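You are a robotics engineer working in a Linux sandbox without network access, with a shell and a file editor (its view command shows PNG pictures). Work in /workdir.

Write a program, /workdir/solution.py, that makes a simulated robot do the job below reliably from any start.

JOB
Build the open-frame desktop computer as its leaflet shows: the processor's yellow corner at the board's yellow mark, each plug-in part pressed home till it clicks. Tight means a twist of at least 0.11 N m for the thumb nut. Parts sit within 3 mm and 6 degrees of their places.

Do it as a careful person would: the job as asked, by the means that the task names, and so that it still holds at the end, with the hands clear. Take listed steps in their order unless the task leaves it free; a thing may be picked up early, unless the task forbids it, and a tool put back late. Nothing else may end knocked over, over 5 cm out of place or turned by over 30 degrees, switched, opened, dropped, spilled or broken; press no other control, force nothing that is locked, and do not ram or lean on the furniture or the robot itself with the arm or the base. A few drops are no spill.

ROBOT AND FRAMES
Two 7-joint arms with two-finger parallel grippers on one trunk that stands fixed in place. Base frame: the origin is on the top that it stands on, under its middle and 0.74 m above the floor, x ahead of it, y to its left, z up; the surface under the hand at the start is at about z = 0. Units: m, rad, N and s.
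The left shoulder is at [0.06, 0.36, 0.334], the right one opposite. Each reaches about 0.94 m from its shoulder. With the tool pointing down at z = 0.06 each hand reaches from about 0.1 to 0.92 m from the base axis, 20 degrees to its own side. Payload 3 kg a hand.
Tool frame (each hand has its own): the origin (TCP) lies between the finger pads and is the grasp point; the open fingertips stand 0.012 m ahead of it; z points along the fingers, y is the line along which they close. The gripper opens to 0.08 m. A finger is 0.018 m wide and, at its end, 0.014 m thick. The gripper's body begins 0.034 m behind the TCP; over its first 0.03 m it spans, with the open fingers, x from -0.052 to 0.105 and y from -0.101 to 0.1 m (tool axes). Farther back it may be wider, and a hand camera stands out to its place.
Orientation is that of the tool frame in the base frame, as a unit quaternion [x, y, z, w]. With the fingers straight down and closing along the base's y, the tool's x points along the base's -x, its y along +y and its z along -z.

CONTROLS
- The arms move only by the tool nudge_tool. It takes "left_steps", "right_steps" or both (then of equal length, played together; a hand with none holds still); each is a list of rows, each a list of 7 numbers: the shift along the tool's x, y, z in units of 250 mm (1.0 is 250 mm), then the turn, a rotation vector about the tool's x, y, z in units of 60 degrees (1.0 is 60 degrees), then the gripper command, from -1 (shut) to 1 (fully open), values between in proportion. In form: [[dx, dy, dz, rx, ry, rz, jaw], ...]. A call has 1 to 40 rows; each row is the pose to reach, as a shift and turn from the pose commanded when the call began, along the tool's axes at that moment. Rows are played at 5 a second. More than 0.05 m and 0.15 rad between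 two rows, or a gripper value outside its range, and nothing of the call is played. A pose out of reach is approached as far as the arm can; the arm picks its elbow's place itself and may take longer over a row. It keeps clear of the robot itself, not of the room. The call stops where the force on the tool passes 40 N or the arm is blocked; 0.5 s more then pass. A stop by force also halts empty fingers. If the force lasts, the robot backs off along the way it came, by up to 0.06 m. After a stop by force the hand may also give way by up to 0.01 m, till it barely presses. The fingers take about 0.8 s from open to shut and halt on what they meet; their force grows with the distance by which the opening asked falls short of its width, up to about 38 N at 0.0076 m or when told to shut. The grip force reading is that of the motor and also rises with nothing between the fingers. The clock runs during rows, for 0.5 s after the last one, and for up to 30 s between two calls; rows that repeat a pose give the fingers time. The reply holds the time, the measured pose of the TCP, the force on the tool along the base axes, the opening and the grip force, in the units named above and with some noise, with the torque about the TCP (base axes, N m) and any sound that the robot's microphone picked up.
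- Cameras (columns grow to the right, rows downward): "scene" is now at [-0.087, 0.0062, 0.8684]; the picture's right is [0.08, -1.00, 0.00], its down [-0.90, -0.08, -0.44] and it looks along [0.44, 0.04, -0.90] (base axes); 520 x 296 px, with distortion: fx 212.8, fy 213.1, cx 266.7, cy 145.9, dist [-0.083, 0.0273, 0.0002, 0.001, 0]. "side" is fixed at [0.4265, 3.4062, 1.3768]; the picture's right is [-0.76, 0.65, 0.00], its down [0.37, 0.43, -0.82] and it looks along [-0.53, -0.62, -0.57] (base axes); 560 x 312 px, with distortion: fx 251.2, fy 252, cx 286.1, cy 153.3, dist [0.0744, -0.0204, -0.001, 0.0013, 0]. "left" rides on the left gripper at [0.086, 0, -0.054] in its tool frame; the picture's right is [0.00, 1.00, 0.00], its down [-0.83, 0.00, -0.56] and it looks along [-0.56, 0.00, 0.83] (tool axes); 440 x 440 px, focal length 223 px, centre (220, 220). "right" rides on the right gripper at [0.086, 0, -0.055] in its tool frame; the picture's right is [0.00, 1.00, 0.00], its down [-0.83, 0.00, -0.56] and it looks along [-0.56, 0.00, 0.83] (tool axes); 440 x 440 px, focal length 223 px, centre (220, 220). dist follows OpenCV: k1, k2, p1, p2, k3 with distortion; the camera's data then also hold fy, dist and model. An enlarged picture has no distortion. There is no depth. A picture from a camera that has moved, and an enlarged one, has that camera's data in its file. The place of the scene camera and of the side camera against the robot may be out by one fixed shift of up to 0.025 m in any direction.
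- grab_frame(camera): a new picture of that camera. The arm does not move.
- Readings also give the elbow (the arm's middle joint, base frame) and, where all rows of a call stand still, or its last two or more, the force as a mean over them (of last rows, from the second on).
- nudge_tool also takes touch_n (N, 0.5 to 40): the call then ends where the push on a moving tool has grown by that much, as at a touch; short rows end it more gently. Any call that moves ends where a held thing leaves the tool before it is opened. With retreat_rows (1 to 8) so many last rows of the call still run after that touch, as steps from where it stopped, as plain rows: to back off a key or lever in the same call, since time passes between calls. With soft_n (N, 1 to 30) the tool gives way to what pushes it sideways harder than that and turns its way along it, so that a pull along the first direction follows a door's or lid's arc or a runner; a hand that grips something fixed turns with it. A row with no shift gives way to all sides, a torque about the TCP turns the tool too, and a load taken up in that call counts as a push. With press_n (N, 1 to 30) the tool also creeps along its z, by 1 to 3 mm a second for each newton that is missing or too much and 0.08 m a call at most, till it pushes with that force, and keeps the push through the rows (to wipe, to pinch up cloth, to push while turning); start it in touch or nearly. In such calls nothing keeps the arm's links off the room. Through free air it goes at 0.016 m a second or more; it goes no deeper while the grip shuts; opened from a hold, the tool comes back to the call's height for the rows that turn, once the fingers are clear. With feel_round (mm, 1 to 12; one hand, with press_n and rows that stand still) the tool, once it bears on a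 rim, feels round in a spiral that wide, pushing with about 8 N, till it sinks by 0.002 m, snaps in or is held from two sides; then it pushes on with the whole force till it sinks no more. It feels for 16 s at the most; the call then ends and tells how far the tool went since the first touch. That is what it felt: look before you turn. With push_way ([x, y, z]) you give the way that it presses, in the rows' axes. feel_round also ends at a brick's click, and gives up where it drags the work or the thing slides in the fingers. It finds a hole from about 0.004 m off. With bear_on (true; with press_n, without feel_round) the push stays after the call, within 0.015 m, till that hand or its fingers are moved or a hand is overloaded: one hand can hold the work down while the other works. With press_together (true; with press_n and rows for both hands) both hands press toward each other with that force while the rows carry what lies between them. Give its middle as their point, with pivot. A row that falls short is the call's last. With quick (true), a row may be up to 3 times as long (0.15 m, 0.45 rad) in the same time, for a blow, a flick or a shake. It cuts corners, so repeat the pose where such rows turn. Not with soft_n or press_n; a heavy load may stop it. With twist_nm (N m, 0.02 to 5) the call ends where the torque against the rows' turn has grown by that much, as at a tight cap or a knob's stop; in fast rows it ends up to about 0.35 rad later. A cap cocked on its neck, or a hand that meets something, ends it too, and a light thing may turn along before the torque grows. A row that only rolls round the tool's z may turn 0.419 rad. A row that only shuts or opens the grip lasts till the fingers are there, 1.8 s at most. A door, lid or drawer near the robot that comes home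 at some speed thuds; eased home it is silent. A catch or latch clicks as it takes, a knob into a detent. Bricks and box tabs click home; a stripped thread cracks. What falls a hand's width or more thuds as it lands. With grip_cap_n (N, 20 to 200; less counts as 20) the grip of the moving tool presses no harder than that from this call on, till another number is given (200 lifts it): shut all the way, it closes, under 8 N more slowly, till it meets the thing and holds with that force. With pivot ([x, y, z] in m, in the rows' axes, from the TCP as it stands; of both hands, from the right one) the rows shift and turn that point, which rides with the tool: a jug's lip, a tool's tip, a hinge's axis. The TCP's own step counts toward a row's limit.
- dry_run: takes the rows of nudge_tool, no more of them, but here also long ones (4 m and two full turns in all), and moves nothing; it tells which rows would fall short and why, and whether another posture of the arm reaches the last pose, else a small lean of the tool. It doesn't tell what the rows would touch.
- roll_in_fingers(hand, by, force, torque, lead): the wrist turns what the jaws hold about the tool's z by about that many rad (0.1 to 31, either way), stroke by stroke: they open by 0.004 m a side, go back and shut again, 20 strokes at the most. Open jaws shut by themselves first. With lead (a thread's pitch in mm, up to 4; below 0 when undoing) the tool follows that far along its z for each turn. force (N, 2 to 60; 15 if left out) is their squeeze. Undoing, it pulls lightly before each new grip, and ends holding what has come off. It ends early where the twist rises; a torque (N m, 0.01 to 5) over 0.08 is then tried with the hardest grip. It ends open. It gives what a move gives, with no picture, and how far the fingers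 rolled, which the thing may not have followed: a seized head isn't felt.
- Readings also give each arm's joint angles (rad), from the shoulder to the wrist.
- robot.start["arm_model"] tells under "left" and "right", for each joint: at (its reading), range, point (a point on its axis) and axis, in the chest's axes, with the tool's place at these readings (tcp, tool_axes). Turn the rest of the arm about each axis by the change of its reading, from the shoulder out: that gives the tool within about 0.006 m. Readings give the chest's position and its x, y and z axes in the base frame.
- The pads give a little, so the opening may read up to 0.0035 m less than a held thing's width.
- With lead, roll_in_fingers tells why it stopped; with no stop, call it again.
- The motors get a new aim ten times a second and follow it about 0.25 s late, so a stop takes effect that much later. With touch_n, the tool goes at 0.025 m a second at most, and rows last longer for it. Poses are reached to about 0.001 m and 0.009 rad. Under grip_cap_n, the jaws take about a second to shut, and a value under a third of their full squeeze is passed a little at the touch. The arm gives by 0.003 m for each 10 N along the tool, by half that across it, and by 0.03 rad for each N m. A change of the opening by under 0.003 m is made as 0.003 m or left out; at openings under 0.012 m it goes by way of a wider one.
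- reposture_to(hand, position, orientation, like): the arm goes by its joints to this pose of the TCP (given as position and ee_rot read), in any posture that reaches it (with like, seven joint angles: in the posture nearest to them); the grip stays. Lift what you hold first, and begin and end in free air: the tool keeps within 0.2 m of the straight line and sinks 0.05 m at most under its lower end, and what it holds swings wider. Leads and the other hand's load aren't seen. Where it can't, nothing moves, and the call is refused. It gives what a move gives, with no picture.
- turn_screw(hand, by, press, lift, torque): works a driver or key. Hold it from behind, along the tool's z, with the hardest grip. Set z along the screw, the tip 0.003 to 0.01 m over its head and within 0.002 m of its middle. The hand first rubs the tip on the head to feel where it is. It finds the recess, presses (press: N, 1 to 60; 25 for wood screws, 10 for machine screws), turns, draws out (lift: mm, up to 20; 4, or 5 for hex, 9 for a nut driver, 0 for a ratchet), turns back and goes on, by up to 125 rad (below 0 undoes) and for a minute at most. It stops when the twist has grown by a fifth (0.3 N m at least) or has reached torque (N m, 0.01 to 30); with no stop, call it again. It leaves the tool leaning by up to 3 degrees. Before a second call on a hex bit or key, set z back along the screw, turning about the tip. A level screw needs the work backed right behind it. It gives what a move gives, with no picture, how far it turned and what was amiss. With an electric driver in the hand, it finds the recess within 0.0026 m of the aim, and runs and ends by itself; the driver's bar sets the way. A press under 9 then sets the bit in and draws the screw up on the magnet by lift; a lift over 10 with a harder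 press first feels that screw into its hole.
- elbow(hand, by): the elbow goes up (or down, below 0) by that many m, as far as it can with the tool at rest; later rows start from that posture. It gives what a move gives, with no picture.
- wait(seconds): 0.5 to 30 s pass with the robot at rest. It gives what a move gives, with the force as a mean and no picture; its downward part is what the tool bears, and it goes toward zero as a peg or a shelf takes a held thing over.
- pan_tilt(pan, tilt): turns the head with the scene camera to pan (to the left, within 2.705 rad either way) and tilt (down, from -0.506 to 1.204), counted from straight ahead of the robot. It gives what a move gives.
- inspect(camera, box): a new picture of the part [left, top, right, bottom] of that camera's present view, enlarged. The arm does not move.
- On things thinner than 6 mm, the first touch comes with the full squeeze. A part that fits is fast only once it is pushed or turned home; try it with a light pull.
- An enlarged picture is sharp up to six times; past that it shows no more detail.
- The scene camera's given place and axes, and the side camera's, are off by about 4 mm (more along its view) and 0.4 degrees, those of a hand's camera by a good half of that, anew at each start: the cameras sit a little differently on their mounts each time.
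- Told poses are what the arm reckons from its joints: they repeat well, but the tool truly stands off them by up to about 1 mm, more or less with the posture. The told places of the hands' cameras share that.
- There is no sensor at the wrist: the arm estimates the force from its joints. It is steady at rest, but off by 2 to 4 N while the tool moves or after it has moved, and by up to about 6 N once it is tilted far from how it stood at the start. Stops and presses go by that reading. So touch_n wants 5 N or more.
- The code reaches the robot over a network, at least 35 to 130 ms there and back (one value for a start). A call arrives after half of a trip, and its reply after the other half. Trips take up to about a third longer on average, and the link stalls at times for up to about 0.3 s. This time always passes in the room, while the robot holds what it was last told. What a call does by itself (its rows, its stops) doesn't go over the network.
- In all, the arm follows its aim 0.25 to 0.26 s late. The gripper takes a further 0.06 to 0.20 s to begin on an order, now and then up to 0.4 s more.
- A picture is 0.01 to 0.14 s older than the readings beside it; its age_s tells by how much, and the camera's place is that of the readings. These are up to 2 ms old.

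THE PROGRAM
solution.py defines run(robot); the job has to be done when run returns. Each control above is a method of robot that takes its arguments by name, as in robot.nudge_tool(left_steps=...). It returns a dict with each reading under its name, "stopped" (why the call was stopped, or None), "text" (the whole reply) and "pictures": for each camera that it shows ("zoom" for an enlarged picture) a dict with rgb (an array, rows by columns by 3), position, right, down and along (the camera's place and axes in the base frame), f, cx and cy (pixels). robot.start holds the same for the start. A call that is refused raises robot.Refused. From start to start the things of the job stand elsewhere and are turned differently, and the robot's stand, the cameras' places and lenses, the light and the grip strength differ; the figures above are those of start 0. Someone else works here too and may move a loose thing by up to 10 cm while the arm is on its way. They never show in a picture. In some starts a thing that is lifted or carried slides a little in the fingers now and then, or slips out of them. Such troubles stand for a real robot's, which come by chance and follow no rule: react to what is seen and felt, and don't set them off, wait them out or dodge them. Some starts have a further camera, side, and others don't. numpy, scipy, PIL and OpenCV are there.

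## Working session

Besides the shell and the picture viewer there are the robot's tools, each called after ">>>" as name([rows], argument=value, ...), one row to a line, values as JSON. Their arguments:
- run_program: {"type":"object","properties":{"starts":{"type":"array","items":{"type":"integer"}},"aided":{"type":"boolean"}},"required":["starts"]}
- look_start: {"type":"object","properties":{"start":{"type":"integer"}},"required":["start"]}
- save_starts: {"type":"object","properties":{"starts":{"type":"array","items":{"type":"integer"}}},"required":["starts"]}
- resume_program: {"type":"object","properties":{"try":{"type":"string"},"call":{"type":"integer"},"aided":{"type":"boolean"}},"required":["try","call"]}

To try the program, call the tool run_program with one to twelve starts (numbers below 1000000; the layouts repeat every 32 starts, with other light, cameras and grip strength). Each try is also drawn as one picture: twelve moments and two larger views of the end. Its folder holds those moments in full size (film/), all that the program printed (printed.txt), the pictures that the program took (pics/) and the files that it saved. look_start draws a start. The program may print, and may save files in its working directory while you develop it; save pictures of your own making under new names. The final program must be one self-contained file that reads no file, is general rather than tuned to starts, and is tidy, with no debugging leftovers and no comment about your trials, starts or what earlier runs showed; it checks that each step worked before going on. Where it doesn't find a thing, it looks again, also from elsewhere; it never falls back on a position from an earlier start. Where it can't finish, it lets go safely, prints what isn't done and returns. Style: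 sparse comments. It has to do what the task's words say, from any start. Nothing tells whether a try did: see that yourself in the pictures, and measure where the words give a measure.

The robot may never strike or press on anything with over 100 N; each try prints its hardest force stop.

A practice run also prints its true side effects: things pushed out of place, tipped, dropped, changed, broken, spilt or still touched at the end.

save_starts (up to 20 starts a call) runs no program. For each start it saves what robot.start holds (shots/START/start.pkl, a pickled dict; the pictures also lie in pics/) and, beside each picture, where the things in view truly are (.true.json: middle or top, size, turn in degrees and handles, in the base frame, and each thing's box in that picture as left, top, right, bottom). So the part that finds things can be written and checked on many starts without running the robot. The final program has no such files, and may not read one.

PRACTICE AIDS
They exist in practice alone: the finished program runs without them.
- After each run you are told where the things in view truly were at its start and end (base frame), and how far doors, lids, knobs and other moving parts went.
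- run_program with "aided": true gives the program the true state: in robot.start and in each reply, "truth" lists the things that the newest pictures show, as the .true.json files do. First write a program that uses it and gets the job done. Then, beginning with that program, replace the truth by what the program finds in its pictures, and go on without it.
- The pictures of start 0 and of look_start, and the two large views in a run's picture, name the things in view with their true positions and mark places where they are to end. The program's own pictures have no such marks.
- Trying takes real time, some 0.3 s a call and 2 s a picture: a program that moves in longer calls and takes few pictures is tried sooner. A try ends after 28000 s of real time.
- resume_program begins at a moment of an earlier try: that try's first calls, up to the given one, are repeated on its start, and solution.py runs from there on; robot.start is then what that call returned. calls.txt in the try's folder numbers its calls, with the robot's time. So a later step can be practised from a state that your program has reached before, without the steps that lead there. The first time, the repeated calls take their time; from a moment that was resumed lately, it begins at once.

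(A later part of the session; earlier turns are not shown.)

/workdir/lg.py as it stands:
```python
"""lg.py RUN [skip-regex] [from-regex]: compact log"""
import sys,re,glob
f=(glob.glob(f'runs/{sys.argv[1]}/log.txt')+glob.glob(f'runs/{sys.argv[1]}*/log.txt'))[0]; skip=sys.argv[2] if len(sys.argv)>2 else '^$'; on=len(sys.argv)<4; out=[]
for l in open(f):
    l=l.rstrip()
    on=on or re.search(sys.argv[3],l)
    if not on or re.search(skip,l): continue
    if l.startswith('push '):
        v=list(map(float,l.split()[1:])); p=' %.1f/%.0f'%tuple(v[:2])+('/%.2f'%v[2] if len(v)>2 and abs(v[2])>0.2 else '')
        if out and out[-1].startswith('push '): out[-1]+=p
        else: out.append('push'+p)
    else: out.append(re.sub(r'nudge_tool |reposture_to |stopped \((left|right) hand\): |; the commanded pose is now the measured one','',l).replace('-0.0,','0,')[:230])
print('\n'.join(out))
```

```bash
cd /workdir && sed -n 330,600p dev/p7_job.py; cat dev/dev.py dev/m1.py
```

```text
                thing.refused.append((arm.side, tool))
                continue
            views = [arm.frame_on(points, 45)]
            if not self.find_seat(seat, views):
                self.bench.find_base(base)
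                continue
            self.regard(arm)
            self.come_near(arm, self.tool_at(arm, seat, seat.mouth + 16))
            self.find_seat(seat, views + [arm.frame_on(points, 45)])
            if thing.part in (SPACER, NUT):
                self.find_stud(arm, seat)
            self.regard(arm)
            if doubtful or thing.part in (MEMORY, CARD):
                self.side_look(arm, seat)
            if near(before, thing.local, 5, 3):
                log('rise', rise, 'depth', self.depth(arm))  #dbg
                return rise
        self.put_down(arm)

    def find_seat(self, seat, views):
        base = seat.base
        self.bench.dress(views, base)
        fit = search(base.part.shape, [base.T], views, grid((6, 6, 0), 1.5), (3, 3, 1, 0, 0, 1), 'table', 1.5, pose(*seat.T[:3, 3]))
        log('base', fit.score, (fit.T @ seat.local - seat.T)[:3, 3], show(fit.T)[[0, 1, 2, 5]])  #dbg
        dump('base', self.robot, views, base.part.shape, base.T, fit.T)  #dbg
        if fit.score > 0.25:
            base.put(fit.T, base.on)
        return fit.score > 0.25

    def side_look(self, arm, seat):
        """The other hand looks from the side how the held part stands over its seat."""
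        other, thing, base, space, options = arm.other, arm.held, seat.base, arm.other.space(), []
        target = apply(seat.T, (0, 0, seat.mouth + 15))
        for side, aside, (far, high) in itertools.product((90, -90), (0, -25, 25), ((290, 170), (250, 130), (360, 220))):
            heading = yaw_of(arm.T) + side + aside
            tool = hand_down(*apply(pose(*target, rz=heading), (far - 86, 0, high - 54)), heading + 180, -8)
            cost, q = other.posture(tool, space, True, False)
            options.append((cost + abs(aside) / 25, tool, q))
        cost, tool, q = min(options, key=lambda option: option[0])
        log('side look', cost, show(tool))  #dbg
        if q is None or not other.go(tool, q):
            return
        other.open_to(80)
        views = self.bench.dress([other.frame_on(np.vstack([thing.points, target - (0, 0, 30)]), 30)], base)
        fit = search(base.part.shape, [base.T], views, grid((4, 4, 0), 1), (2, 2, 1, 0, 0, 0.5), 'table', 1, pose(*target))
        dump('sideb', self.robot, views, base.part.shape, base.T, fit.T)  #dbg
        log('  base', fit.score, (fit.T @ seat.local - seat.T)[:3, 3])  #dbg
        if fit.score > 0.25:
            views[0].T = base.T @ inv(fit.T) @ views[0].T
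            guesses = [arm.T @ pose(ry=angle) @ thing.local for angle in range(-6, 7, 2)]
            fit = search(thing.part.shape, guesses, self.bench.dress(views, thing), grid((5, 0, 5), 1) @ arm.T[:3, :3].T,
                         (2, 0.05, 2, 0.05, 2, 0.05), 'any', 1, arm.T)
            dump('side', self.robot, views, thing.part.shape, thing.T, fit.T)  #dbg
            log('  part', fit.score, untwist(inv(arm.T) @ fit.T @ inv(thing.local))[[0, 1, 2, 4]])  #dbg
            if fit.score > 0.4:
                thing.put(fit.T, arm)

    def find_stud(self, arm, seat):
        tip = shifted(seat.T, z=seat.mouth - 9.2)
        views = self.bench.dress([arm.frame_on(apply(tip, STUD.shape.points), 8)], self.bench.frame)
        fit = search(STUD.shape, [tip], views, grid((2, 2, 0), 0.25), (1, 1, 0, 0, 0, 0), 'any', 0.25)
        log('stud', fit.score, (fit.T - tip)[:2, 3])  #dbg
        dump('stud', self.robot, views, STUD.shape, tip, fit.T)  #dbg
        if fit.score > 0.45:
            seat.local = seat.local @ inv(tip) @ fit.T

    def tool_at(self, arm, seat, rise):
        return shifted(seat.T, z=rise) @ inv(arm.held.local)

    def height(self, arm, seat):
        return arm.held.T[2, 3] - seat.T[2, 3]

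    def set_in(self, arm, seat):
        """Sets the held part in and lets it go; tells whether it is home."""
        thing, clicks = arm.held, self.bench.clicks
        for attempt in range(4):
            rise = self.align(arm, seat, attempt > 0)
            if self.lower(arm, seat, rise, attempt > 1):
                break
        else:
            self.put_down(arm)
        if seat.part is NUT:
            return self.screw_down(arm, seat)
        self.ease(arm)
        arm.open_to(loosened(arm.width + 1))
        thing.put(seat.T, seat.base)
        arm.move(shifted(arm.aim, z=30), step=8)
        arm.rise()
        if self.bench.clicks > clicks:
            return True
        if rise and not self.sits(arm, thing, seat):
            return False
        if seat.clicks:
            self.press(thing)
        return self.bench.clicks > clicks or not seat.clicks

    def lower(self, arm, seat, rise, firm):
        """Lowers the held part to `rise` above its seat, or into it; feels about if it rests on the rim."""
        clicks = self.bench.clicks
        arm.move(self.tool_at(arm, seat, seat.mouth + 8), step=8)
        for x, y in ASIDE:
            def at(height):
                return self.tool_at(arm, seat, height) @ pose(x, y)
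            arm.move(at(seat.mouth + 3), step=4, touch_n=10)
            rest, level, hard = arm.force[2], arm.moment, False
            arm.move(at(rise or -3.5), step=2, touch_n=7)
            log('lowered', x, y, untwist(inv(seat.T) @ arm.held.T)[:3], arm.force[2] - rest)  #dbg
            if rise:
                if self.height(arm, seat) < rise + 1.2:
                    return True
            elif not seat.clicks:
                if self.height(arm, seat) < (6.8 if seat.part is NUT else 3.5):
                    return True
            else:
                inside = self.height(arm, seat) < seat.mouth - 2.5
                self.push(arm, rest, 12, clicks, level)
                hard = firm or self.height(arm, seat) < seat.mouth - 2
                if hard:
                    self.push(arm, rest, 24 if inside else 32, clicks)
                log('pushed', untwist(inv(seat.T) @ arm.held.T)[:3])  #dbg
                if self.bench.clicks > clicks or inside:
                    return True
            arm.move(at(seat.mouth + 4), step=4)
            if hard:
                break
        arm.move(self.tool_at(arm, seat, seat.mouth + 20), step=8)
        return False

    def push(self, arm, rest, most, clicks, level=None):
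        """Pushes down by steps until it clicks, the force has grown from `rest` by `most` or the moment has left `level`."""
        for _ in range(20):
            log('push', arm.T[2, 3], arm.force[2] - rest, 0 if level is None else (arm.moment - level) @ arm.T[:3, 1])  #dbg
            lopsided = level is not None and abs((arm.moment - level) @ arm.T[:3, 1]) > 0.42
            if self.bench.clicks > clicks or arm.force[2] - rest > most or lopsided or not arm.move(shifted(arm.aim, z=-1.5), step=1):
                break

    def ease(self, arm):
        arm.move(shifted(arm.aim, z=max(0.0, arm.T[2, 3] - arm.aim[2, 3])))

    def sits(self, arm, thing, seat):
        """Looks from above whether a part that was let go lies within its seat."""
        arm.open_to(max(arm.jaw, 50))
        if not self.viewpoint(arm, arm.aim @ pose(z=(inv(arm.aim) @ thing.T)[2, 3] - thing.part.body[2, 1]), 30):
            return True
        views = [arm.frame_on(thing.points, 20)]
        self.find_seat(seat, views)
        if not self.locate(thing, views, 4.5):
            raise Lost
        off = untwist(inv(seat.T) @ thing.T)
        log('sits', off)  #dbg
        return np.abs(off[:2]).max() < 1.3 and abs(off[5]) < 3

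    def press(self, thing):
        """Presses on the part's top with shut fingers."""
        planner = Planner(self.bench, thing)
        top = apply(thing.T, (0, 0, thing.part.body[2, 1] + 12))
        tools = [hand_down(*top, yaw_of(thing.T) + yaw) for yaw in range(0, 360, 90)]
        options = [(tightness(room_for(tool, 0, planner.things)), None, tool) for tool in tools]
        (_, _, tool), arm = min(((planner.easiest(arm, options), arm) for arm in self.bench.arms),
                                key=lambda pair: pair[0][0] + 0.002 * gap(pair[1].T, thing.T)[0])
        if tool is not None and self.viewpoint(arm, tool, 25):
            arm.open_to(0)
            self.come_near(arm, shifted(tool, z=25))
            arm.move(shifted(tool, z=10), step=8)
            rest, clicks = arm.force[2], self.bench.clicks
            arm.move(shifted(tool, z=-3), step=2, touch_n=6)
            self.push(arm, rest, 33, clicks)
            log('pressed', arm.T[2, 3] - tool[2, 3], self.bench.clicks - clicks)  #dbg
            arm.move(shifted(tool, z=25), step=8)
            arm.rise()

    # ---- the thumb nuts

    def rolls(self, arm, tool, nut):
        """The hand's poses along one stroke."""
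        ends = []
        for end in Planner(self.bench, nut).arc(tool):
            reached, q = 0, arm.q
            for angle in np.linspace(0, end, 13):
                (q,), (solved,) = arm.chain.solve(tool @ pose(rz=angle), [q], rounds=6)
                if not solved or arm.space().clearance(q, False)[0] < 0:
                    break
                reached = angle
            ends.append(reached)
        span = max(ends[1] - ends[0], 10)
        log('arc', ends, show(tool))  #dbg
        return [tool @ pose(rz=angle) for angle in np.linspace(ends[0], ends[0] + span, int(span / 23.5) + 2)], span

    def screw_down(self, arm, seat):
        """Turns the nut by strokes until it has come down and resists; tells whether its thread took.
        A nut that slides right down the stud is the wrong way up."""
        nut, squeeze = arm.held, arm.squeeze
        rolls, span = self.rolls(arm, screwing(arm.aim, seat), nut)
        self.ease(arm)
        arm.open_to(NUT_OPENING)
        nut.put(shifted(seat.T, z=4.3), seat.base)
        arm.move(rolls[0])
        first, down, turned_by = self.nut_height(arm, nut), 0.0, 0.0
        if first < seat.T[2, 3] + 2:
            log('NUT UPSIDE DOWN', first - seat.T[2, 3])  #dbg
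            nut.put(seat.T @ overturned(NUT), seat.base)
            arm.move(shifted(arm.aim, z=35), step=8)
            arm.rise()
            return False
        stroke = [(T, 0) for T in rolls + rolls[-1:]] + [(T, NUT_OPENING) for T in rolls[::-1] + rolls[:1]]
        count = 40 // len(stroke)
        while down < 3.2 and turned_by < (3600 if down > 0.7 else 1200):
            if turned_by == 0 or down < 0.3 and turned_by > 400:
                for _ in range(int(200 / span) + 1):
                    arm.move(rolls[0] @ pose(z=-0.5))
                    arm.open_to(0)
                    arm.move(rolls[-1] @ pose(z=0.7))
                    arm.open_to(NUT_OPENING)
                arm.move(rolls[0])
            arm.play(stroke * count)
            turned_by += count * span
            down = first - self.nut_height(arm, nut)
            log('strokes', turned_by, down)  #dbg
        stops = []
        while down > 0.7 and len(stops) * span < 1200 and sum(stops[-5:]) < 3:
            arm.move(rolls[0])
            arm.open_to(0)
            stops.append(not arm.move(rolls[-1], twist_nm=0.007 * squeeze))
            arm.open_to(NUT_OPENING)
        arm.move(rolls[0])
        if stops:
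            for _ in range(int(300 / (count * span)) + 1):
                arm.play(stroke * count)
            down = first - self.nut_height(arm, nut)
        log('nut end', ''.join('.X'[s] for s in stops), down, first - seat.T[2, 3], 'N', squeeze, 't', self.robot.t)  #dbg
        arm.move(shifted(arm.aim, z=35), step=8)
        arm.rise()
        if stops and sum(stops[-5:]) < 3 and down < 3.2:
            raise Trouble('a thumb nut does not come tight')
        return bool(stops)

    def nut_height(self, arm, nut):
        views = self.bench.dress([arm.frame_on(nut.points, 10)], nut)
        fit = search(NUT.shape, [nut.T], views, grid((0, 1, 5), 0.5) @ arm.T[:3, :3].T, (0.1, 1, 2, 0, 0, 0), 'any', 0.5, arm.T)
        log('  nut seen', fit.score, (fit.T - nut.T)[:3, 3])  #dbg
        return fit.T[2, 3]

    def withdraw(self):
        for arm in self.bench.arms:
            if arm.held:
                with contextlib.suppress(Lost, Trouble):
                    self.put_down(arm)
                if arm.held and arm.width < 0.7:
                    self.bench.things.remove(arm.held)
        for arm in self.bench.arms:
            with contextlib.suppress(Lost, Trouble):
                arm.park()


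def run(robot):
    job = Job(robot)
    try:
        job.bench.overview()
        job.bench.survey()
        job.list_seats()
        job.build()
    except (Trouble, robot.Refused) as trouble:
        undone = ', '.join(seat.part.name for seat in job.seats) or 'every step'
        print(f'Stopped: {trouble}. Not done: {undone}.')
    job.withdraw()

import pickle, time, traceback, json, base64, warnings
warnings.filterwarnings('ignore', 'Gimbal')
np.set_printoptions(suppress=True, precision=2, linewidth=200)
LOG = open('log.txt', 'w')
PARTS = {k: v for k, v in globals().items() if isinstance(v, Part)}
def log(*a):
    print(*[round(float(x), 2) if isinstance(x, (float, np.floating)) else ','.join('%.1f' % v for v in x) if isinstance(x, np.ndarray) and x.ndim == 1 else x for x in a], file=LOG, flush=True)
def show(T):
    return np.r_[T[:3, 3], Rotation.from_matrix(T[:3, :3]).as_euler('xyz', degrees=True)]
class Spy:
    def __init__(s, robot):
        s.r = robot; s.start = robot.start; s.Refused = robot.Refused; s.n = 0; s.full = open('full.txt', 'w'); s.t = 0; s.t0 = time.time()
    def __getattr__(s, name):
        def f(**kw):
            s.n += 1
            brief = {k: (np.round(v[-1], 3).tolist(), len(v)) if k.endswith('_steps') else v for k, v in kw.items()}
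            try: r = getattr(s.r, name)(**kw)
            except s.Refused as e:
                log('#%d' % s.n, name, 'REFUSED', e); print('#%d' % s.n, name, brief, 'REFUSED', e, file=s.full, flush=True); raise
            print('#%d' % s.n, name, brief, '\n' + r['text'], file=s.full, flush=True)
            s.t = r.get('t', s.t)
            if name == 'inspect' or name == 'wait' and 'heard' not in r['text'] and not r['stopped']: pass
            else:
                extra = [l for l in r['text'].split('\n') if l and not l.startswith(('t:', 'left_', 'right_', 'chest', 'head pan', 'left joints allow', 'right joints allow', 'stops so far'))]
                side = kw.get('hand') or ('left' if 'left_steps' in kw else 'right')
                opts = {k: v for k, v in kw.items() if not k.endswith('_steps') and k not in ('hand', 'position', 'orientation', 'like')}
                if (extra or set(opts) - {'touch_n', 'pan', 'tilt'} or r['stopped']) and side + '_position' in r:
                    log('#%d' % s.n, name, opts, 'z %.1f F' % (1000 * r[side + '_position'][2]), np.array(r[side + '_contact_force']), 'Mz', r[side + '_moment'][2], 'w %.1f' % (1000 * r[side + '_grip_width']), ' | '.join(extra).replace('the force on the tool changed by as much as was asked', 'TOUCH').replace("; the commanded pose now lies on the row's line, as far along as the tool got", ' (on line)'))
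            return r
        return f
def checkpoint(job, label, *_):
    import io, sys, types
    def plain(o, memo):
        if isinstance(o, Spy): return ('@', 'robot')
        if isinstance(o, Part): return ('@', [k for k, v in PARTS.items() if v is o][0])
        if type(o).__name__ in ('Thing', 'Arm', 'Bench', 'Job', 'Chain', 'Seat', 'Grip'):
            if id(o) not in memo:
                memo[id(o)] = None; memo[id(o)] = (type(o).__name__, {k: plain(v, memo) for k, v in o.__dict__.items()})
            return ('#', id(o))
        if isinstance(o, list): return [plain(x, memo) for x in o]
        if isinstance(o, tuple): return ('()', [plain(x, memo) for x in o])
        if isinstance(o, dict): return ('{}', [(plain(k, memo), plain(v, memo)) for k, v in o.items()])
        if isinstance(o, View): return None
        return o
    memo = {}; root = plain(job, memo)
    pickle.dump((job.robot.n, root, memo), open('ck_%s.pk' % label, 'wb'))
    log('== checkpoint', label, 'call', job.robot.n, 't', job.robot.t, 'real %.0f' % (time.time() - job.robot.t0))
def restore(data, robot):
    n, root, memo = pickle.loads(data); made = {k: object.__new__(globals()[c]) for k, (c, _) in memo.items()}
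    def back(o):
        if isinstance(o, list): return [back(x) for x in o]
        if isinstance(o, tuple):
            t, v = o
            return (robot if v == 'robot' else PARTS[v]) if t == '@' else made[v] if t == '#' else tuple(back(x) for x in v) if t == '()' else {back(a): back(b) for a, b in v}
        return o
    for k, (c, d) in memo.items(): made[k].__dict__.update({a: back(b) for a, b in d.items()})
    robot.n = n
    return back(root)
def dump(tag, robot, views, shape, T0, T):
    names = {id(p.shape): k for k, p in PARTS.items()}
    def name(sh): return names.get(id(sh)) or [(s.points, s.paint) for s in sh.solids]
    pickle.dump(dict(shape=name(shape), T0=T0, T=T, views=[dict(rgb=v.rgb, f=v.f, c=v.c, T=v.T, others=[(name(s), X) for s, X in v.others]) for v in views]), open('%03d_%s.pk' % (robot.n, tag), 'wb'))
def run(robot):
    robot=Spy(robot)
    try:
        if STATE: job=restore(STATE,robot); [a.read(robot.start) for a in job.bench.arms]
        else: job=Job(robot)
        try:
            if not STATE:
                job.bench.overview(); job.bench.survey(); job.list_seats(); checkpoint(job,'survey')
            job.build()
        except (Trouble, robot.Refused) as e:
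            log('STOPPED',e,traceback.format_exc()); print('Stopped:',e,len(job.seats))
        job.withdraw(); log('END',robot.n,robot.t)
    except Exception: log('EXC',traceback.format_exc()); print('EXC')
```

```bash
cd /workdir && for s in 1 3 6 9 10 12 13 14; do echo "== $s"; grep -a "nut end\|^arc" runs/036_start$s/log.txt | cut -c1-230; done; ls runs/036_start12 | head -30; cat runs/036_start12/printed.txt | tail -30
```

```text
== 1
arc [np.float64(-14.0), np.float64(6.0)] 272.7,12.3,46.2,180.0,0.0,142.3
nut end .......X........................X.XX 4.78 3.96 N 34.6 t 950.5
arc [np.float64(-18.0), np.float64(38.0)] 424.3,18.9,45.5,180.0,0.0,22.5
nut end ......X.X......XXX 4.84 4.52 N 35.1 t 1270.1
arc [np.float64(-20.0), np.float64(38.0)] 278.9,-139.5,45.5,180.0,0.0,32.3
nut end .....XXX 3.86 4.31 N 34.5 t 1575.5
arc [np.float64(-48.0), np.float64(44.0)] 430.4,-133.1,45.9,180.0,0.0,122.0
nut end ...XXX 4.22 3.92 N 35.2 t 1800.2
== 3
arc [np.float64(-16.0), np.float64(10.0)] 257.8,131.7,46.0,180.0,0.0,134.0
nut end ..........X.X...........XXX 4.37 3.76 N 39.9 t 1654.1
arc [np.float64(-48.0), np.float64(6.0)] 408.2,115.4,45.0,180.0,0.0,-25.7
nut end .............XXX 4.45 4.34 N 40.2 t 1988.5
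arc [np.float64(-38.0), np.float64(20.0)] 241.4,-19.5,44.6,-180.0,0.0,-176.1
nut end .........XX..X 4.42 4.54 N 40.1 t 2303.6
arc [np.float64(-44.0), np.float64(44.0)] 391.0,-35.2,45.2,180.0,0.0,114.1
nut end ......XXX 4.28 3.79 N 39.4 t 2565.4
== 6
arc [np.float64(-12.0), np.float64(6.0)] 284.7,29.2,45.8,180.0,0.0,140.9
nut end ................................X.XX 4.5 4.04 N 44.0 t 865.1
arc [np.float64(-48.0), np.float64(6.0)] 436.6,32.8,46.0,180.0,0.0,-19.4
nut end ......XXX 4.07 3.51 N 44.2 t 1154.2
arc [np.float64(-40.0), np.float64(18.0)] 286.3,-122.3,46.3,180.0,0.0,-169.5
nut end .........XXX 4.46 3.75 N 43.6 t 1547.5
arc [np.float64(-48.0), np.float64(46.0)] 438.6,-120.3,44.8,180.0,0.0,120.2
nut end .........XXX 4.65 4.73 N 44.0 t 1822.8
== 9
== 10
arc [np.float64(-14.0), np.float64(6.0)] 266.5,113.6,46.3,180.0,0.0,144.3
nut end .............X.........................XXX 4.98 4.13 N 29.7 t 947.6
arc [np.float64(0.0), np.float64(0.0)] 418.3,125.3,45.6,180.0,0.0,-15.7
nut end .............................X............X............................................X.XX 3.53 4.38 N 29.5 t 2028.1
arc [np.float64(-40.0), np.float64(20.0)] 278.5,-38.9,45.3,-180.0,0.0,-165.5
nut end ....XXX 4.17 4.16 N 30.0 t 2284.6
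arc [np.float64(-46.0), np.float64(46.0)] 430.2,-26.3,44.9,180.0,0.0,124.5
nut end ...X..XX 4.06 4.44 N 29.9 t 2541.3
== 12
arc [np.float64(-12.0), np.float64(0.0)] 148.8,64.1,45.0,180.0,0.0,-39.7
nut end ..........................X.X.....X.X.............................XX.............X........X......... 3.39 4.36 N 37.3 t 1697.1
arc [np.float64(0.0), np.float64(0.0)] 300.2,65.9,45.8,180.0,0.0,-19.5
nut end ..............................X.........X..X.....XXX 3.98 4.04 N 37.3 t 2661.0
arc [np.float64(-8.0), np.float64(40.0)] 148.9,-88.0,45.3,180.0,0.0,30.3
nut end .........X.X..XX 3.56 4.19 N 37.2 t 3044.2
arc [np.float64(-48.0), np.float64(48.0)] 300.7,-87.6,44.2,180.0,0.0,120.2
nut end X.....XXX 4.04 4.87 N 37.2 t 3315.2
== 13
arc [np.float64(-14.0), np.float64(6.0)] 244.8,69.1,46.3,180.0,0.0,139.4
nut end ....................................XXX 5.73 4.49 N 39.0 t 874.2
arc [np.float64(-48.0), np.float64(6.0)] 396.7,66.6,46.4,180.0,0.0,-20.8
nut end ......X..XX 4.38 3.79 N 38.9 t 1158.1
arc [np.float64(-40.0), np.float64(20.0)] 241.0,-82.2,46.5,180.0,0.0,-171.4
nut end .........XXX 4.17 3.98 N 39.0 t 1440.0
arc [np.float64(-46.0), np.float64(46.0)] 393.2,-86.0,45.7,180.0,0.0,118.9
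nut end ......XXX 4.6 4.35 N 38.6 t 1683.5
== 14
arc [np.float64(-12.0), np.float64(6.0)] 275.7,106.5,46.4,180.0,0.0,141.0
nut end ..........X........................X........XXX 5.03 4.19 N 34.3 t 999.4
arc [np.float64(-18.0), np.float64(46.0)] 427.5,109.7,45.9,180.0,0.0,20.9
nut end ..X....XXX 4.0 4.25 N 33.9 t 1271.7
arc [np.float64(-40.0), np.float64(18.0)] 278.0,-45.4,46.0,-180.0,0.0,-169.6
nut end ......XX..X 4.62 4.26 N 34.0 t 1555.3
arc [np.float64(-48.0), np.float64(46.0)] 430.1,-43.5,44.7,180.0,0.0,120.3
nut end ...X.XX 4.36 4.6 N 34.4 t 1800.5
1004_held.pk
1008_base.pk
1010_held.pk
1014_base.pk
1016_stud.pk
1018_held.pk
113_loc.pk
117_loc.pk
1435_loc.pk
1440_loc.pk
1448_held.pk
1453_base.pk
1455_held.pk
1459_base.pk
145_pin.pk
1461_stud.pk
1463_held.pk
150_loc.pk
154_loc.pk
1595_loc.pk
1600_loc.pk
1607_held.pk
1613_base.pk
1615_held.pk
1619_base.pk
1621_stud.pk
1623_held.pk
162_held.pk
166_base.pk
168_held.pk
```

```bash
cd /workdir && python3 lg.py 036_start12 'zzzz' 'checkpoint 15' | sed -n 1,150p | cut -c1-260
```

```text
== checkpoint 15 call 388 t 640.7 real 1257
plan thumb nut 9.91 left grip 0.0,0.0,14.0,180.0,0.0,180.0 depth 8 open 32.0 107.3,178.2,14.0,180.0,0.0,-120.0 None
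locate thumb nut 0.73 0.62 109.1,177.1,-0.4,0,0,60.0 moved 1.8,-1.2,-0.4,0.0,0,0.0
#397 {} z 110.3 F -0.2,1.1,1.1 Mz 0.07 w 50.5 left hand out of reach, approached as far as the arm can: row 1 (row 1: the arm would meet the robot's body; short by 0.012 m and 0.0 rad)
plan thumb nut 9.99 left grip 0.0,0.0,14.0,180.0,0.0,180.0 depth 8 open 32.0 109.1,177.1,13.6,180.0,0.0,150.0 None
#399 REFUSED it found no way there; nothing moved
locate thumb nut 0.68 0.14 109.1,177.2,0.4,0.1,0.0,-30.0 moved 0,0.1,0.8,0.0,0.0,0.0
locate thumb nut 0.67 0.33 108.8,177.1,0.8,0,0,-30.0 moved -0.2,-0.1,0.4,-0.1,0.0,-0.0
room 3.54
width 14.3 for 16.0 N 36.8 -0.4,0.1,-0.2
regard thumb nut 0.74 -0.2,0.1,-0.1,-0.0 0.74 0,0.1,-0.2,-0.0
#418 REFUSED it found no way there; nothing moved
#420 REFUSED it found no way there; nothing moved
#421 REFUSED it found no way there; nothing moved
go failed left 195.2,25.2,107.0,180.0,0.0,140.5 False
base 0.42 0.2,0.6,-0.8 225.1,-11.7,28.8,-89.9
regard thumb nut 0.73 0.2,0,0.1,-0.0 0.73 0.0,0,0.2,-0.0
#431 REFUSED it found no way there; nothing moved
base 0.4 -0.1,0.2,-0.2 225.2,-11.2,28.5,-89.7
stud 0.77 0.0,-0.3
regard thumb nut 0.74 0.0,0.0,0,-0.0 0.74 0.0,0.0,0,-0.0
rise 0.0 depth 7.5
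#441 {'touch_n': 7} z 47.4 F -0.6,1.6,4.2 Mz 0.14 w 14.3 stopped in row 5 (left hand): TOUCH (on line)
lowered 0 0 -0.4,-0.7,4.7 2.5
arc [np.float64(-12.0), np.float64(0.0)] 148.8,64.1,45.0,180.0,0.0,-39.7
  nut seen 0.72 0.3,0.5,0.1
  nut seen 0.7 0.2,0.3,-0.3
strokes 72.0 0.4
  nut seen 0.7 0.1,0.2,-0.5
strokes 144.0 0.53
  nut seen 0.71 0.1,0.2,-0.7
strokes 216.0 0.75
  nut seen 0.7 0.1,0.1,-0.8
strokes 288.0 0.84
  nut seen 0.7 0.1,0.1,-0.9
strokes 360.0 0.99
  nut seen 0.72 0.0,0.0,-1.1
strokes 432.0 1.19
  nut seen 0.7 0.0,0.0,-1.2
strokes 504.0 1.27
  nut seen 0.7 0,-0.1,-1.3
strokes 576.0 1.38
  nut seen 0.67 -0.1,-0.2,-1.4
strokes 648.0 1.49
  nut seen 0.72 0,0.0,-1.5
strokes 720.0 1.59
  nut seen 0.69 0,0,-1.7
strokes 792.0 1.73
  nut seen 0.67 0,-0.1,-1.8
strokes 864.0 1.87
  nut seen 0.69 0.1,0.1,-2.1
strokes 936.0 2.13
  nut seen 0.72 0.0,0.1,-2.1
strokes 1008.0 2.19
  nut seen 0.7 0.1,0.2,-2.3
strokes 1080.0 2.34
  nut seen 0.73 0.1,0.1,-2.4
strokes 1152.0 2.43
  nut seen 0.7 0.2,0.3,-2.6
strokes 1224.0 2.68
  nut seen 0.69 0.1,0.2,-2.8
strokes 1296.0 2.89
  nut seen 0.7 0.1,0.3,-3.0
strokes 1368.0 3.09
  nut seen 0.7 0.1,0.1,-3.1
strokes 1440.0 3.13
  nut seen 0.69 0.0,0.1,-3.2
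strokes 1512.0 3.3
#581 {'twist_nm': 0.2611} z 45.6 F 3.8,3.8,4.1 Mz 0.09 w 13.8
#585 {'twist_nm': 0.2611} z 45.6 F -0.3,2.9,3.5 Mz 0.21 w 14.0
#589 {'twist_nm': 0.2611} z 45.5 F -0.4,1.3,4.6 Mz 0.1 w 14.6
#593 {'twist_nm': 0.2611} z 45.5 F 1.4,5.5,2.2 Mz 0.0 w 14.9
#597 {'twist_nm': 0.2611} z 45.6 F 1.0,-2.0,-0.2 Mz 0.19 w 13.8
#601 {'twist_nm': 0.2611} z 45.4 F 1.2,0.1,-0.2 Mz 0.19 w 14.0
#605 {'twist_nm': 0.2611} z 45.4 F -0.7,2.5,5.5 Mz 0.1 w 14.6
#609 {'twist_nm': 0.2611} z 45.5 F 2.2,1.9,1.9 Mz 0.25 w 14.6
#613 {'twist_nm': 0.2611} z 45.1 F 0.8,3.1,2.4 Mz 0.07 w 13.8
#617 {'twist_nm': 0.2611} z 45.2 F 1.5,0.6,2.1 Mz 0.14 w 14.0
#621 {'twist_nm': 0.2611} z 45.1 F 0.3,3.3,6.3 Mz 0.32 w 14.6
#625 {'twist_nm': 0.2611} z 45.1 F -0.2,5.2,8.4 Mz 0.09 w 14.6
#629 {'twist_nm': 0.2611} z 45.4 F 0.9,0.4,-0.1 Mz -0.15 w 13.8
#633 {'twist_nm': 0.2611} z 45.1 F 1.5,5.6,2.7 Mz 0.16 w 14.3
#636 {} z 45.1 F 1.2,-2.6,-2.2 Mz 0.37 w 14.9 stopped in row 1 (left hand): the force on the tool passed its limit at 40 N (the readings are from after the stop)
#637 {'twist_nm': 0.2611} z 45.1 F 3.1,3.0,1.0 Mz 0.15 w 14.9
#641 {'twist_nm': 0.2611} z 45.4 F 0.1,2.3,-0.5 Mz 0.19 w 14.3
#645 {'twist_nm': 0.2611} z 45.2 F 0.3,3.8,8.6 Mz 0.37 w 13.8
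#649 {'twist_nm': 0.2611} z 45.3 F 1.8,5.6,-0.1 Mz 0.13 w 14.0
#653 {'twist_nm': 0.2611} z 45.2 F 1.4,-0.2,-0.7 Mz 0.11 w 14.6
#657 {'twist_nm': 0.2611} z 45.2 F -0.3,0.1,0.0 Mz 0.15 w 14.9
#661 {'twist_nm': 0.2611} z 45.2 F -0.1,2.3,3.9 Mz 0.2 w 13.8
#665 {'twist_nm': 0.2611} z 45.3 F 1.4,4.5,5.4 Mz 0.2 w 13.8
#669 {'twist_nm': 0.2611} z 45.2 F 1.7,1.0,0.7 Mz 0.2 w 14.6
#673 {'twist_nm': 0.2611} z 45.1 F 0.2,5.2,2.3 Mz 0.16 w 14.9
#676 {} z 45.1 F 2.1,1.8,0.8 Mz 0.06 w 13.8 stopped in row 1 (left hand): the force on the tool passed its limit at 40 N (the readings are from after the stop)
#677 {'twist_nm': 0.2611} z 45.1 F 1.1,5.1,3.6 Mz 0.17 w 13.8
#681 {'twist_nm': 0.2611} z 45.1 F 0.2,3.0,4.6 Mz 0.09 w 14.3
#685 {'twist_nm': 0.2611} z 44.6 F -0.1,1.0,1.4 Mz 0.32 w 15.1 stopped in row 3 (left hand): the torque grew by the amount asked
#689 {'twist_nm': 0.2611} z 45.1 F 0.5,-0.1,2.0 Mz 0.24 w 14.3
#693 {'twist_nm': 0.2611} z 45.1 F 1.9,-1.6,1.2 Mz 0.28 w 13.8 stopped in row 2 (left hand): the torque grew by the amount asked
#697 {'twist_nm': 0.2611} z 45.1 F 1.0,-0.6,2.6 Mz 0.23 w 14.0
#701 {'twist_nm': 0.2611} z 45.0 F 0.1,-0.9,0.5 Mz 0.06 w 14.6
#705 {'twist_nm': 0.2611} z 44.9 F -1.2,-1.5,0.8 Mz 0.33 w 14.9
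#709 {'twist_nm': 0.2611} z 44.9 F 0.3,7.2,11.2 Mz 0.05 w 13.8
#713 {'twist_nm': 0.2611} z 45.0 F 0.7,4.1,4.4 Mz 0.17 w 14.6
#717 {'twist_nm': 0.2611} z 44.8 F 0.5,3.6,6.1 Mz 0.38 w 14.9 stopped in row 2 (left hand): the torque grew by the amount asked
#721 {'twist_nm': 0.2611} z 44.8 F -1.0,0.6,3.1 Mz 0.16 w 14.3
#725 {'twist_nm': 0.2611} z 44.8 F -0.7,3.3,7.8 Mz 0.29 w 13.8 stopped in row 3 (left hand): the torque grew by the amount asked
#729 {'twist_nm': 0.2611} z 44.8 F -0.3,2.5,7.0 Mz 0.19 w 13.8
#733 {'twist_nm': 0.2611} z 44.9 F 1.3,0.3,1.0 Mz 0.37 w 13.8
#737 {'twist_nm': 0.2611} z 44.9 F -1.4,4.8,10.6 Mz 0.12 w 13.8
#741 {'twist_nm': 0.2611} z 44.9 F 2.4,0.1,2.5 Mz 0.24 w 13.8
#745 {'twist_nm': 0.2611} z 45.0 F -0.3,-1.8,-0.3 Mz 0.1 w 13.8
#749 {'twist_nm': 0.2611} z 45.0 F 0.5,2.8,1.5 Mz 0.05 w 13.8
#753 {'twist_nm': 0.2611} z 45.0 F 0.8,0.8,0.9 Mz 0.2 w 13.8
#757 {'twist_nm': 0.2611} z 44.9 F 1.7,0.5,-1.4 Mz 0.18 w 13.8
#761 {'twist_nm': 0.2611} z 44.9 F 0.5,2.4,1.1 Mz 0.0 w 13.8
#765 {'twist_nm': 0.2611} z 45.0 F -1.4,5.8,7.2 Mz 0.22 w 13.8
#769 {'twist_nm': 0.2611} z 45.0 F -0.1,3.5,7.1 Mz 0.23 w 13.8
#773 {'twist_nm': 0.2611} z 44.9 F 1.0,4.6,3.3 Mz 0.1 w 13.8
#777 {'twist_nm': 0.2611} z 45.0 F 1.9,5.8,1.5 Mz 0.09 w 13.8
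#781 {'twist_nm': 0.2611} z 45.1 F 3.6,1.3,0.0 Mz 0.18 w 13.8
#785 {'twist_nm': 0.2611} z 45.1 F -0.4,-1.8,0.4 Mz 0.18 w 13.8
#789 {'twist_nm': 0.2611} z 45.1 F 1.4,1.2,1.5 Mz 0.2 w 13.8
#793 {'twist_nm': 0.2611} z 45.0 F 0.4,3.6,8.6 Mz 0.18 w 13.8
#797 {'twist_nm': 0.2611} z 45.1 F 1.2,1.3,0.3 Mz 0.3 w 13.8
#801 {'twist_nm': 0.2611} z 45.1 F 0.7,5.0,6.8 Mz 0.09 w 13.8
#805 {'twist_nm': 0.2611} z 45.1 F 1.6,3.7,1.1 Mz 0.19 w 13.8
#809 {'twist_nm': 0.2611} z 45.0 F -0.3,1.1,2.5 Mz 0.12 w 13.8
#813 {'twist_nm': 0.2611} z 45.1 F 0.2,7.1,7.9 Mz 0.13 w 13.8
#816 {} z 44.6 F 0.6,0.3,1.1 Mz 0.2 w 14.6 stopped in row 1 (left hand): the force on the tool passed its limit at 40 N (the readings are from after the stop)
#817 {'twist_nm': 0.2611} z 44.7 F 2.3,0.2,1.0 Mz 0.13 w 13.8
#821 {'twist_nm': 0.2611} z 45.0 F 0.8,1.8,1.5 Mz 0.3 w 13.8
#825 {'twist_nm': 0.2611} z 45.0 F 0.8,3.8,0.8 Mz -0.11 w 13.8
#828 {} z 44.9 F 1.9,-1.1,-0.2 Mz 0.18 w 14.6 stopped in row 1 (left hand): the force on the tool passed its limit at 40 N (the readings are from after the stop)
#829 {'twist_nm': 0.2611} z 45.0 F 0.2,4.3,1.4 Mz 0.15 w 13.8
#832 {} z 44.9 F 1.3,0.2,0.2 Mz 0.37 w 14.6 stopped in row 1 (left hand): the force on the tool passed its limit at 40 N (the readings are from after the stop)
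#833 {'twist_nm': 0.2611} z 45.1 F 2.8,2.1,3.9 Mz 0.37 w 13.8
#837 {'twist_nm': 0.2611} z 45.1 F -0.8,0.0,1.7 Mz 0.15 w 13.8
#841 {'twist_nm': 0.2611} z 45.1 F -0.1,1.0,2.2 Mz 0.33 w 13.8
#845 {'twist_nm': 0.2611} z 45.1 F 0.3,0.4,-1.0 Mz 0.25 w 14.0 stopped in row 3 (left hand): the torque grew by the amount asked
#849 {'twist_nm': 0.2611} z 45.1 F 0.0,4.6,8.4 Mz 0.27 w 13.8 stopped in row 3 (left hand): the torque grew by the amount asked
#853 {'twist_nm': 0.2611} z 45.1 F 0.4,2.1,4.8 Mz -0.02 w 13.8
#857 {'twist_nm': 0.2611} z 45.1 F 0.0,4.1,5.4 Mz 0.18 w 13.8
#860 {} z 44.9 F 1.4,-2.4,-0.7 Mz 0.38 w 14.6 stopped in row 1 (left hand): the force on the tool passed its limit at 40 N (the readings are from after the stop)
#861 {'twist_nm': 0.2611} z 44.9 F -0.7,3.7,1.8 Mz 0.21 w 13.8
#865 {'twist_nm': 0.2611} z 45.0 F -0.1,1.0,2.3 Mz 0.41 w 13.8
#869 {'twist_nm': 0.2611} z 45.0 F 1.0,2.8,4.9 Mz 0.33 w 13.8
#873 {'twist_nm': 0.2611} z 45.0 F 0.5,2.9,5.4 Mz 0.12 w 13.8
#877 {'twist_nm': 0.2611} z 45.0 F 1.2,1.1,-0.2 Mz 0.15 w 13.8
#880 {} z 44.7 F -0.2,-1.1,-2.6 Mz 0.17 w 14.6 stopped in row 1 (left hand): the force on the tool passed its limit at 40 N (the readings are from after the stop)
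```

```bash
cd /workdir && ls runs/036_start12 | grep -v "\.pk$"; ls runs | tail -20; sed -n 1,5p runs/036_start12/calls.txt; grep -a -A22 "^#729 " runs/036_start12/full.txt | cut -c1-250; cat dev/m8.py | head -40
```

```text
calls.txt
film
film.png
full.txt
log.txt
pics
printed.txt
solution.py
033_start4
033_start5
033_start6
033_start7
033_start9
034_start32
034_start33
035_start39
036_start1
036_start10
036_start11
036_start12
036_start13
036_start14
036_start15
036_start3
036_start6
036_start7
036_start8
036_start9
1 1.0 s nudge_tool
2 3.7 s reposture_to
3 4.8 s wait
4 5.0 s inspect
5 6.3 s reposture_to
#729 nudge_tool {'left_steps': ([0.0, -0.0, 0.0, 0.0, -0.0, 0.2, -1.0], 3), 'twist_nm': 0.2611} 
t: 1312.1
left_position: [0.1491, 0.0641, 0.0448]
left_ee_rot: [0.941, -0.34, 0.002, 0.001]
left_contact_force: [-0.3, 2.5, 7.0]
left_moment: [-0.3, 0.19, 0.19]
left_grip_width: 0.0138
left_finger_force: 36.7
left_joint angles: [0.288, 0.264, 0.7, 2.859, -1.15, 0.185, -1.721]
left_elbow: [0.1821, 0.2689, 0.623]
right_position: [0.26, -0.3603, 0.4802]
right_ee_rot: [0.0, 1.0, -0.002, 0.001]
right_contact_force: [-0.1, 0.8, -0.8]
right_moment: [-0.05, 0.04, -0.04]
right_grip_width: 0.03
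right_finger_force: 0.1
right_joint angles: [-0.002, -1.14, 0.002, 2.541, -0.002, 1.74, -0.002]
right_elbow: [-0.193, -0.3591, 0.5409]
left joints allow a turn about the tool's z of: [2.094, -5.411]
chest position: [0.0, 0.0, 0.3341]
chest axes: [[1.0, 0.0, 0.0], [0.0, 1.0, 0.0], [0.0, 0.0, 1.0]]
head pan, tilt: [0.0, 1.051]
stops so far: 2, the hardest at 40 N
def truth_of(robot, name):
    out = {}
    for cam in ('left', 'right', 'scene'):
        for t in robot.grab_frame(camera=cam).get('truth', []): out[(t['name'], tuple(t['centre']))] = t
    log('TRUTH', [(t['centre'], t['yaw'], t['tilt']) for t in out.values() if name in t['name']])
def run(robot):
    robot=Spy(robot)
    try:
        job=Job(robot); b=job.bench; b.overview(); b.survey(); job.list_seats(); checkpoint(job,'survey')
        L,R=b.arms
        card=[t for t in b.things if t.part is CARD][0]; log('wall',b.room[1][0][1,3]+500, show(card.T))
        v=b.look_down(card.middle,330,200); dump('wall',robot,b.dress(v),MAT.shape,b.mat,b.mat); truth_of(robot,'graphics')
        top=card.middle+(0,15,9.5+12)
        tool=hand_down(*top,90,0)
        if room_for(tool,0,b.standing(card)+b.walls()[:2])<1: tool=hand_down(*top,-90,0)
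        log('room',room_for(tool,0,b.standing(card)+b.walls()[:2]))
        R.open_to(0)
        if R.go(shifted(tool,z=60)):
            R.move(shifted(tool,z=8),step=8); R.move(shifted(tool,z=-5),step=2,touch_n=6)
            R.move(shifted(R.aim,y=40),step=5,press_n=8); log(show(R.T),R.force); R.move(shifted(R.aim,z=60)); truth_of(robot,'graphics')
        R.open_to(80); job.bench.things.remove(card); b.seek(CARD,card.middle)
        while job.seats[0].part is not NUT: job.fill(job.seats[0]); job.seats.pop(0)
        checkpoint(job,'nuts')
        seat=job.seats[-12]
        th=min([t for t in b.things if t.part is NUT],key=lambda t:gap(t.T,seat.T)[0]); pl=Planner(b,th)
        g=[g for g in grips(NUT,tuple(DOWN)) if g.depth==4.5][0]
        (c,op,tool),arm=min(((pl.easiest(a,[(*pl.taking(T@g.T,g),T@g.T) for T in equals(NUT,th.T)]),a) for a in b.arms),key=lambda p:p[0][0])
        th.put(tool@inv(g.T),None)
        if job.grasp(arm,th,g,op):
            arm.move(shifted(arm.aim,z=30)); arm.rise(); job.regard(arm)
            flip=pose(z=10,rx=180); arm=job.hand_over(arm,Grip(flip@pose(rz=90)@g.T,16,4.5)); th.local=th.local@flip
            log('flipped',job.set_in(arm,seat)); truth_of(robot,'nut')
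        job.withdraw()
    except Exception: log('EXC',traceback.format_exc()); print('EXC')
```

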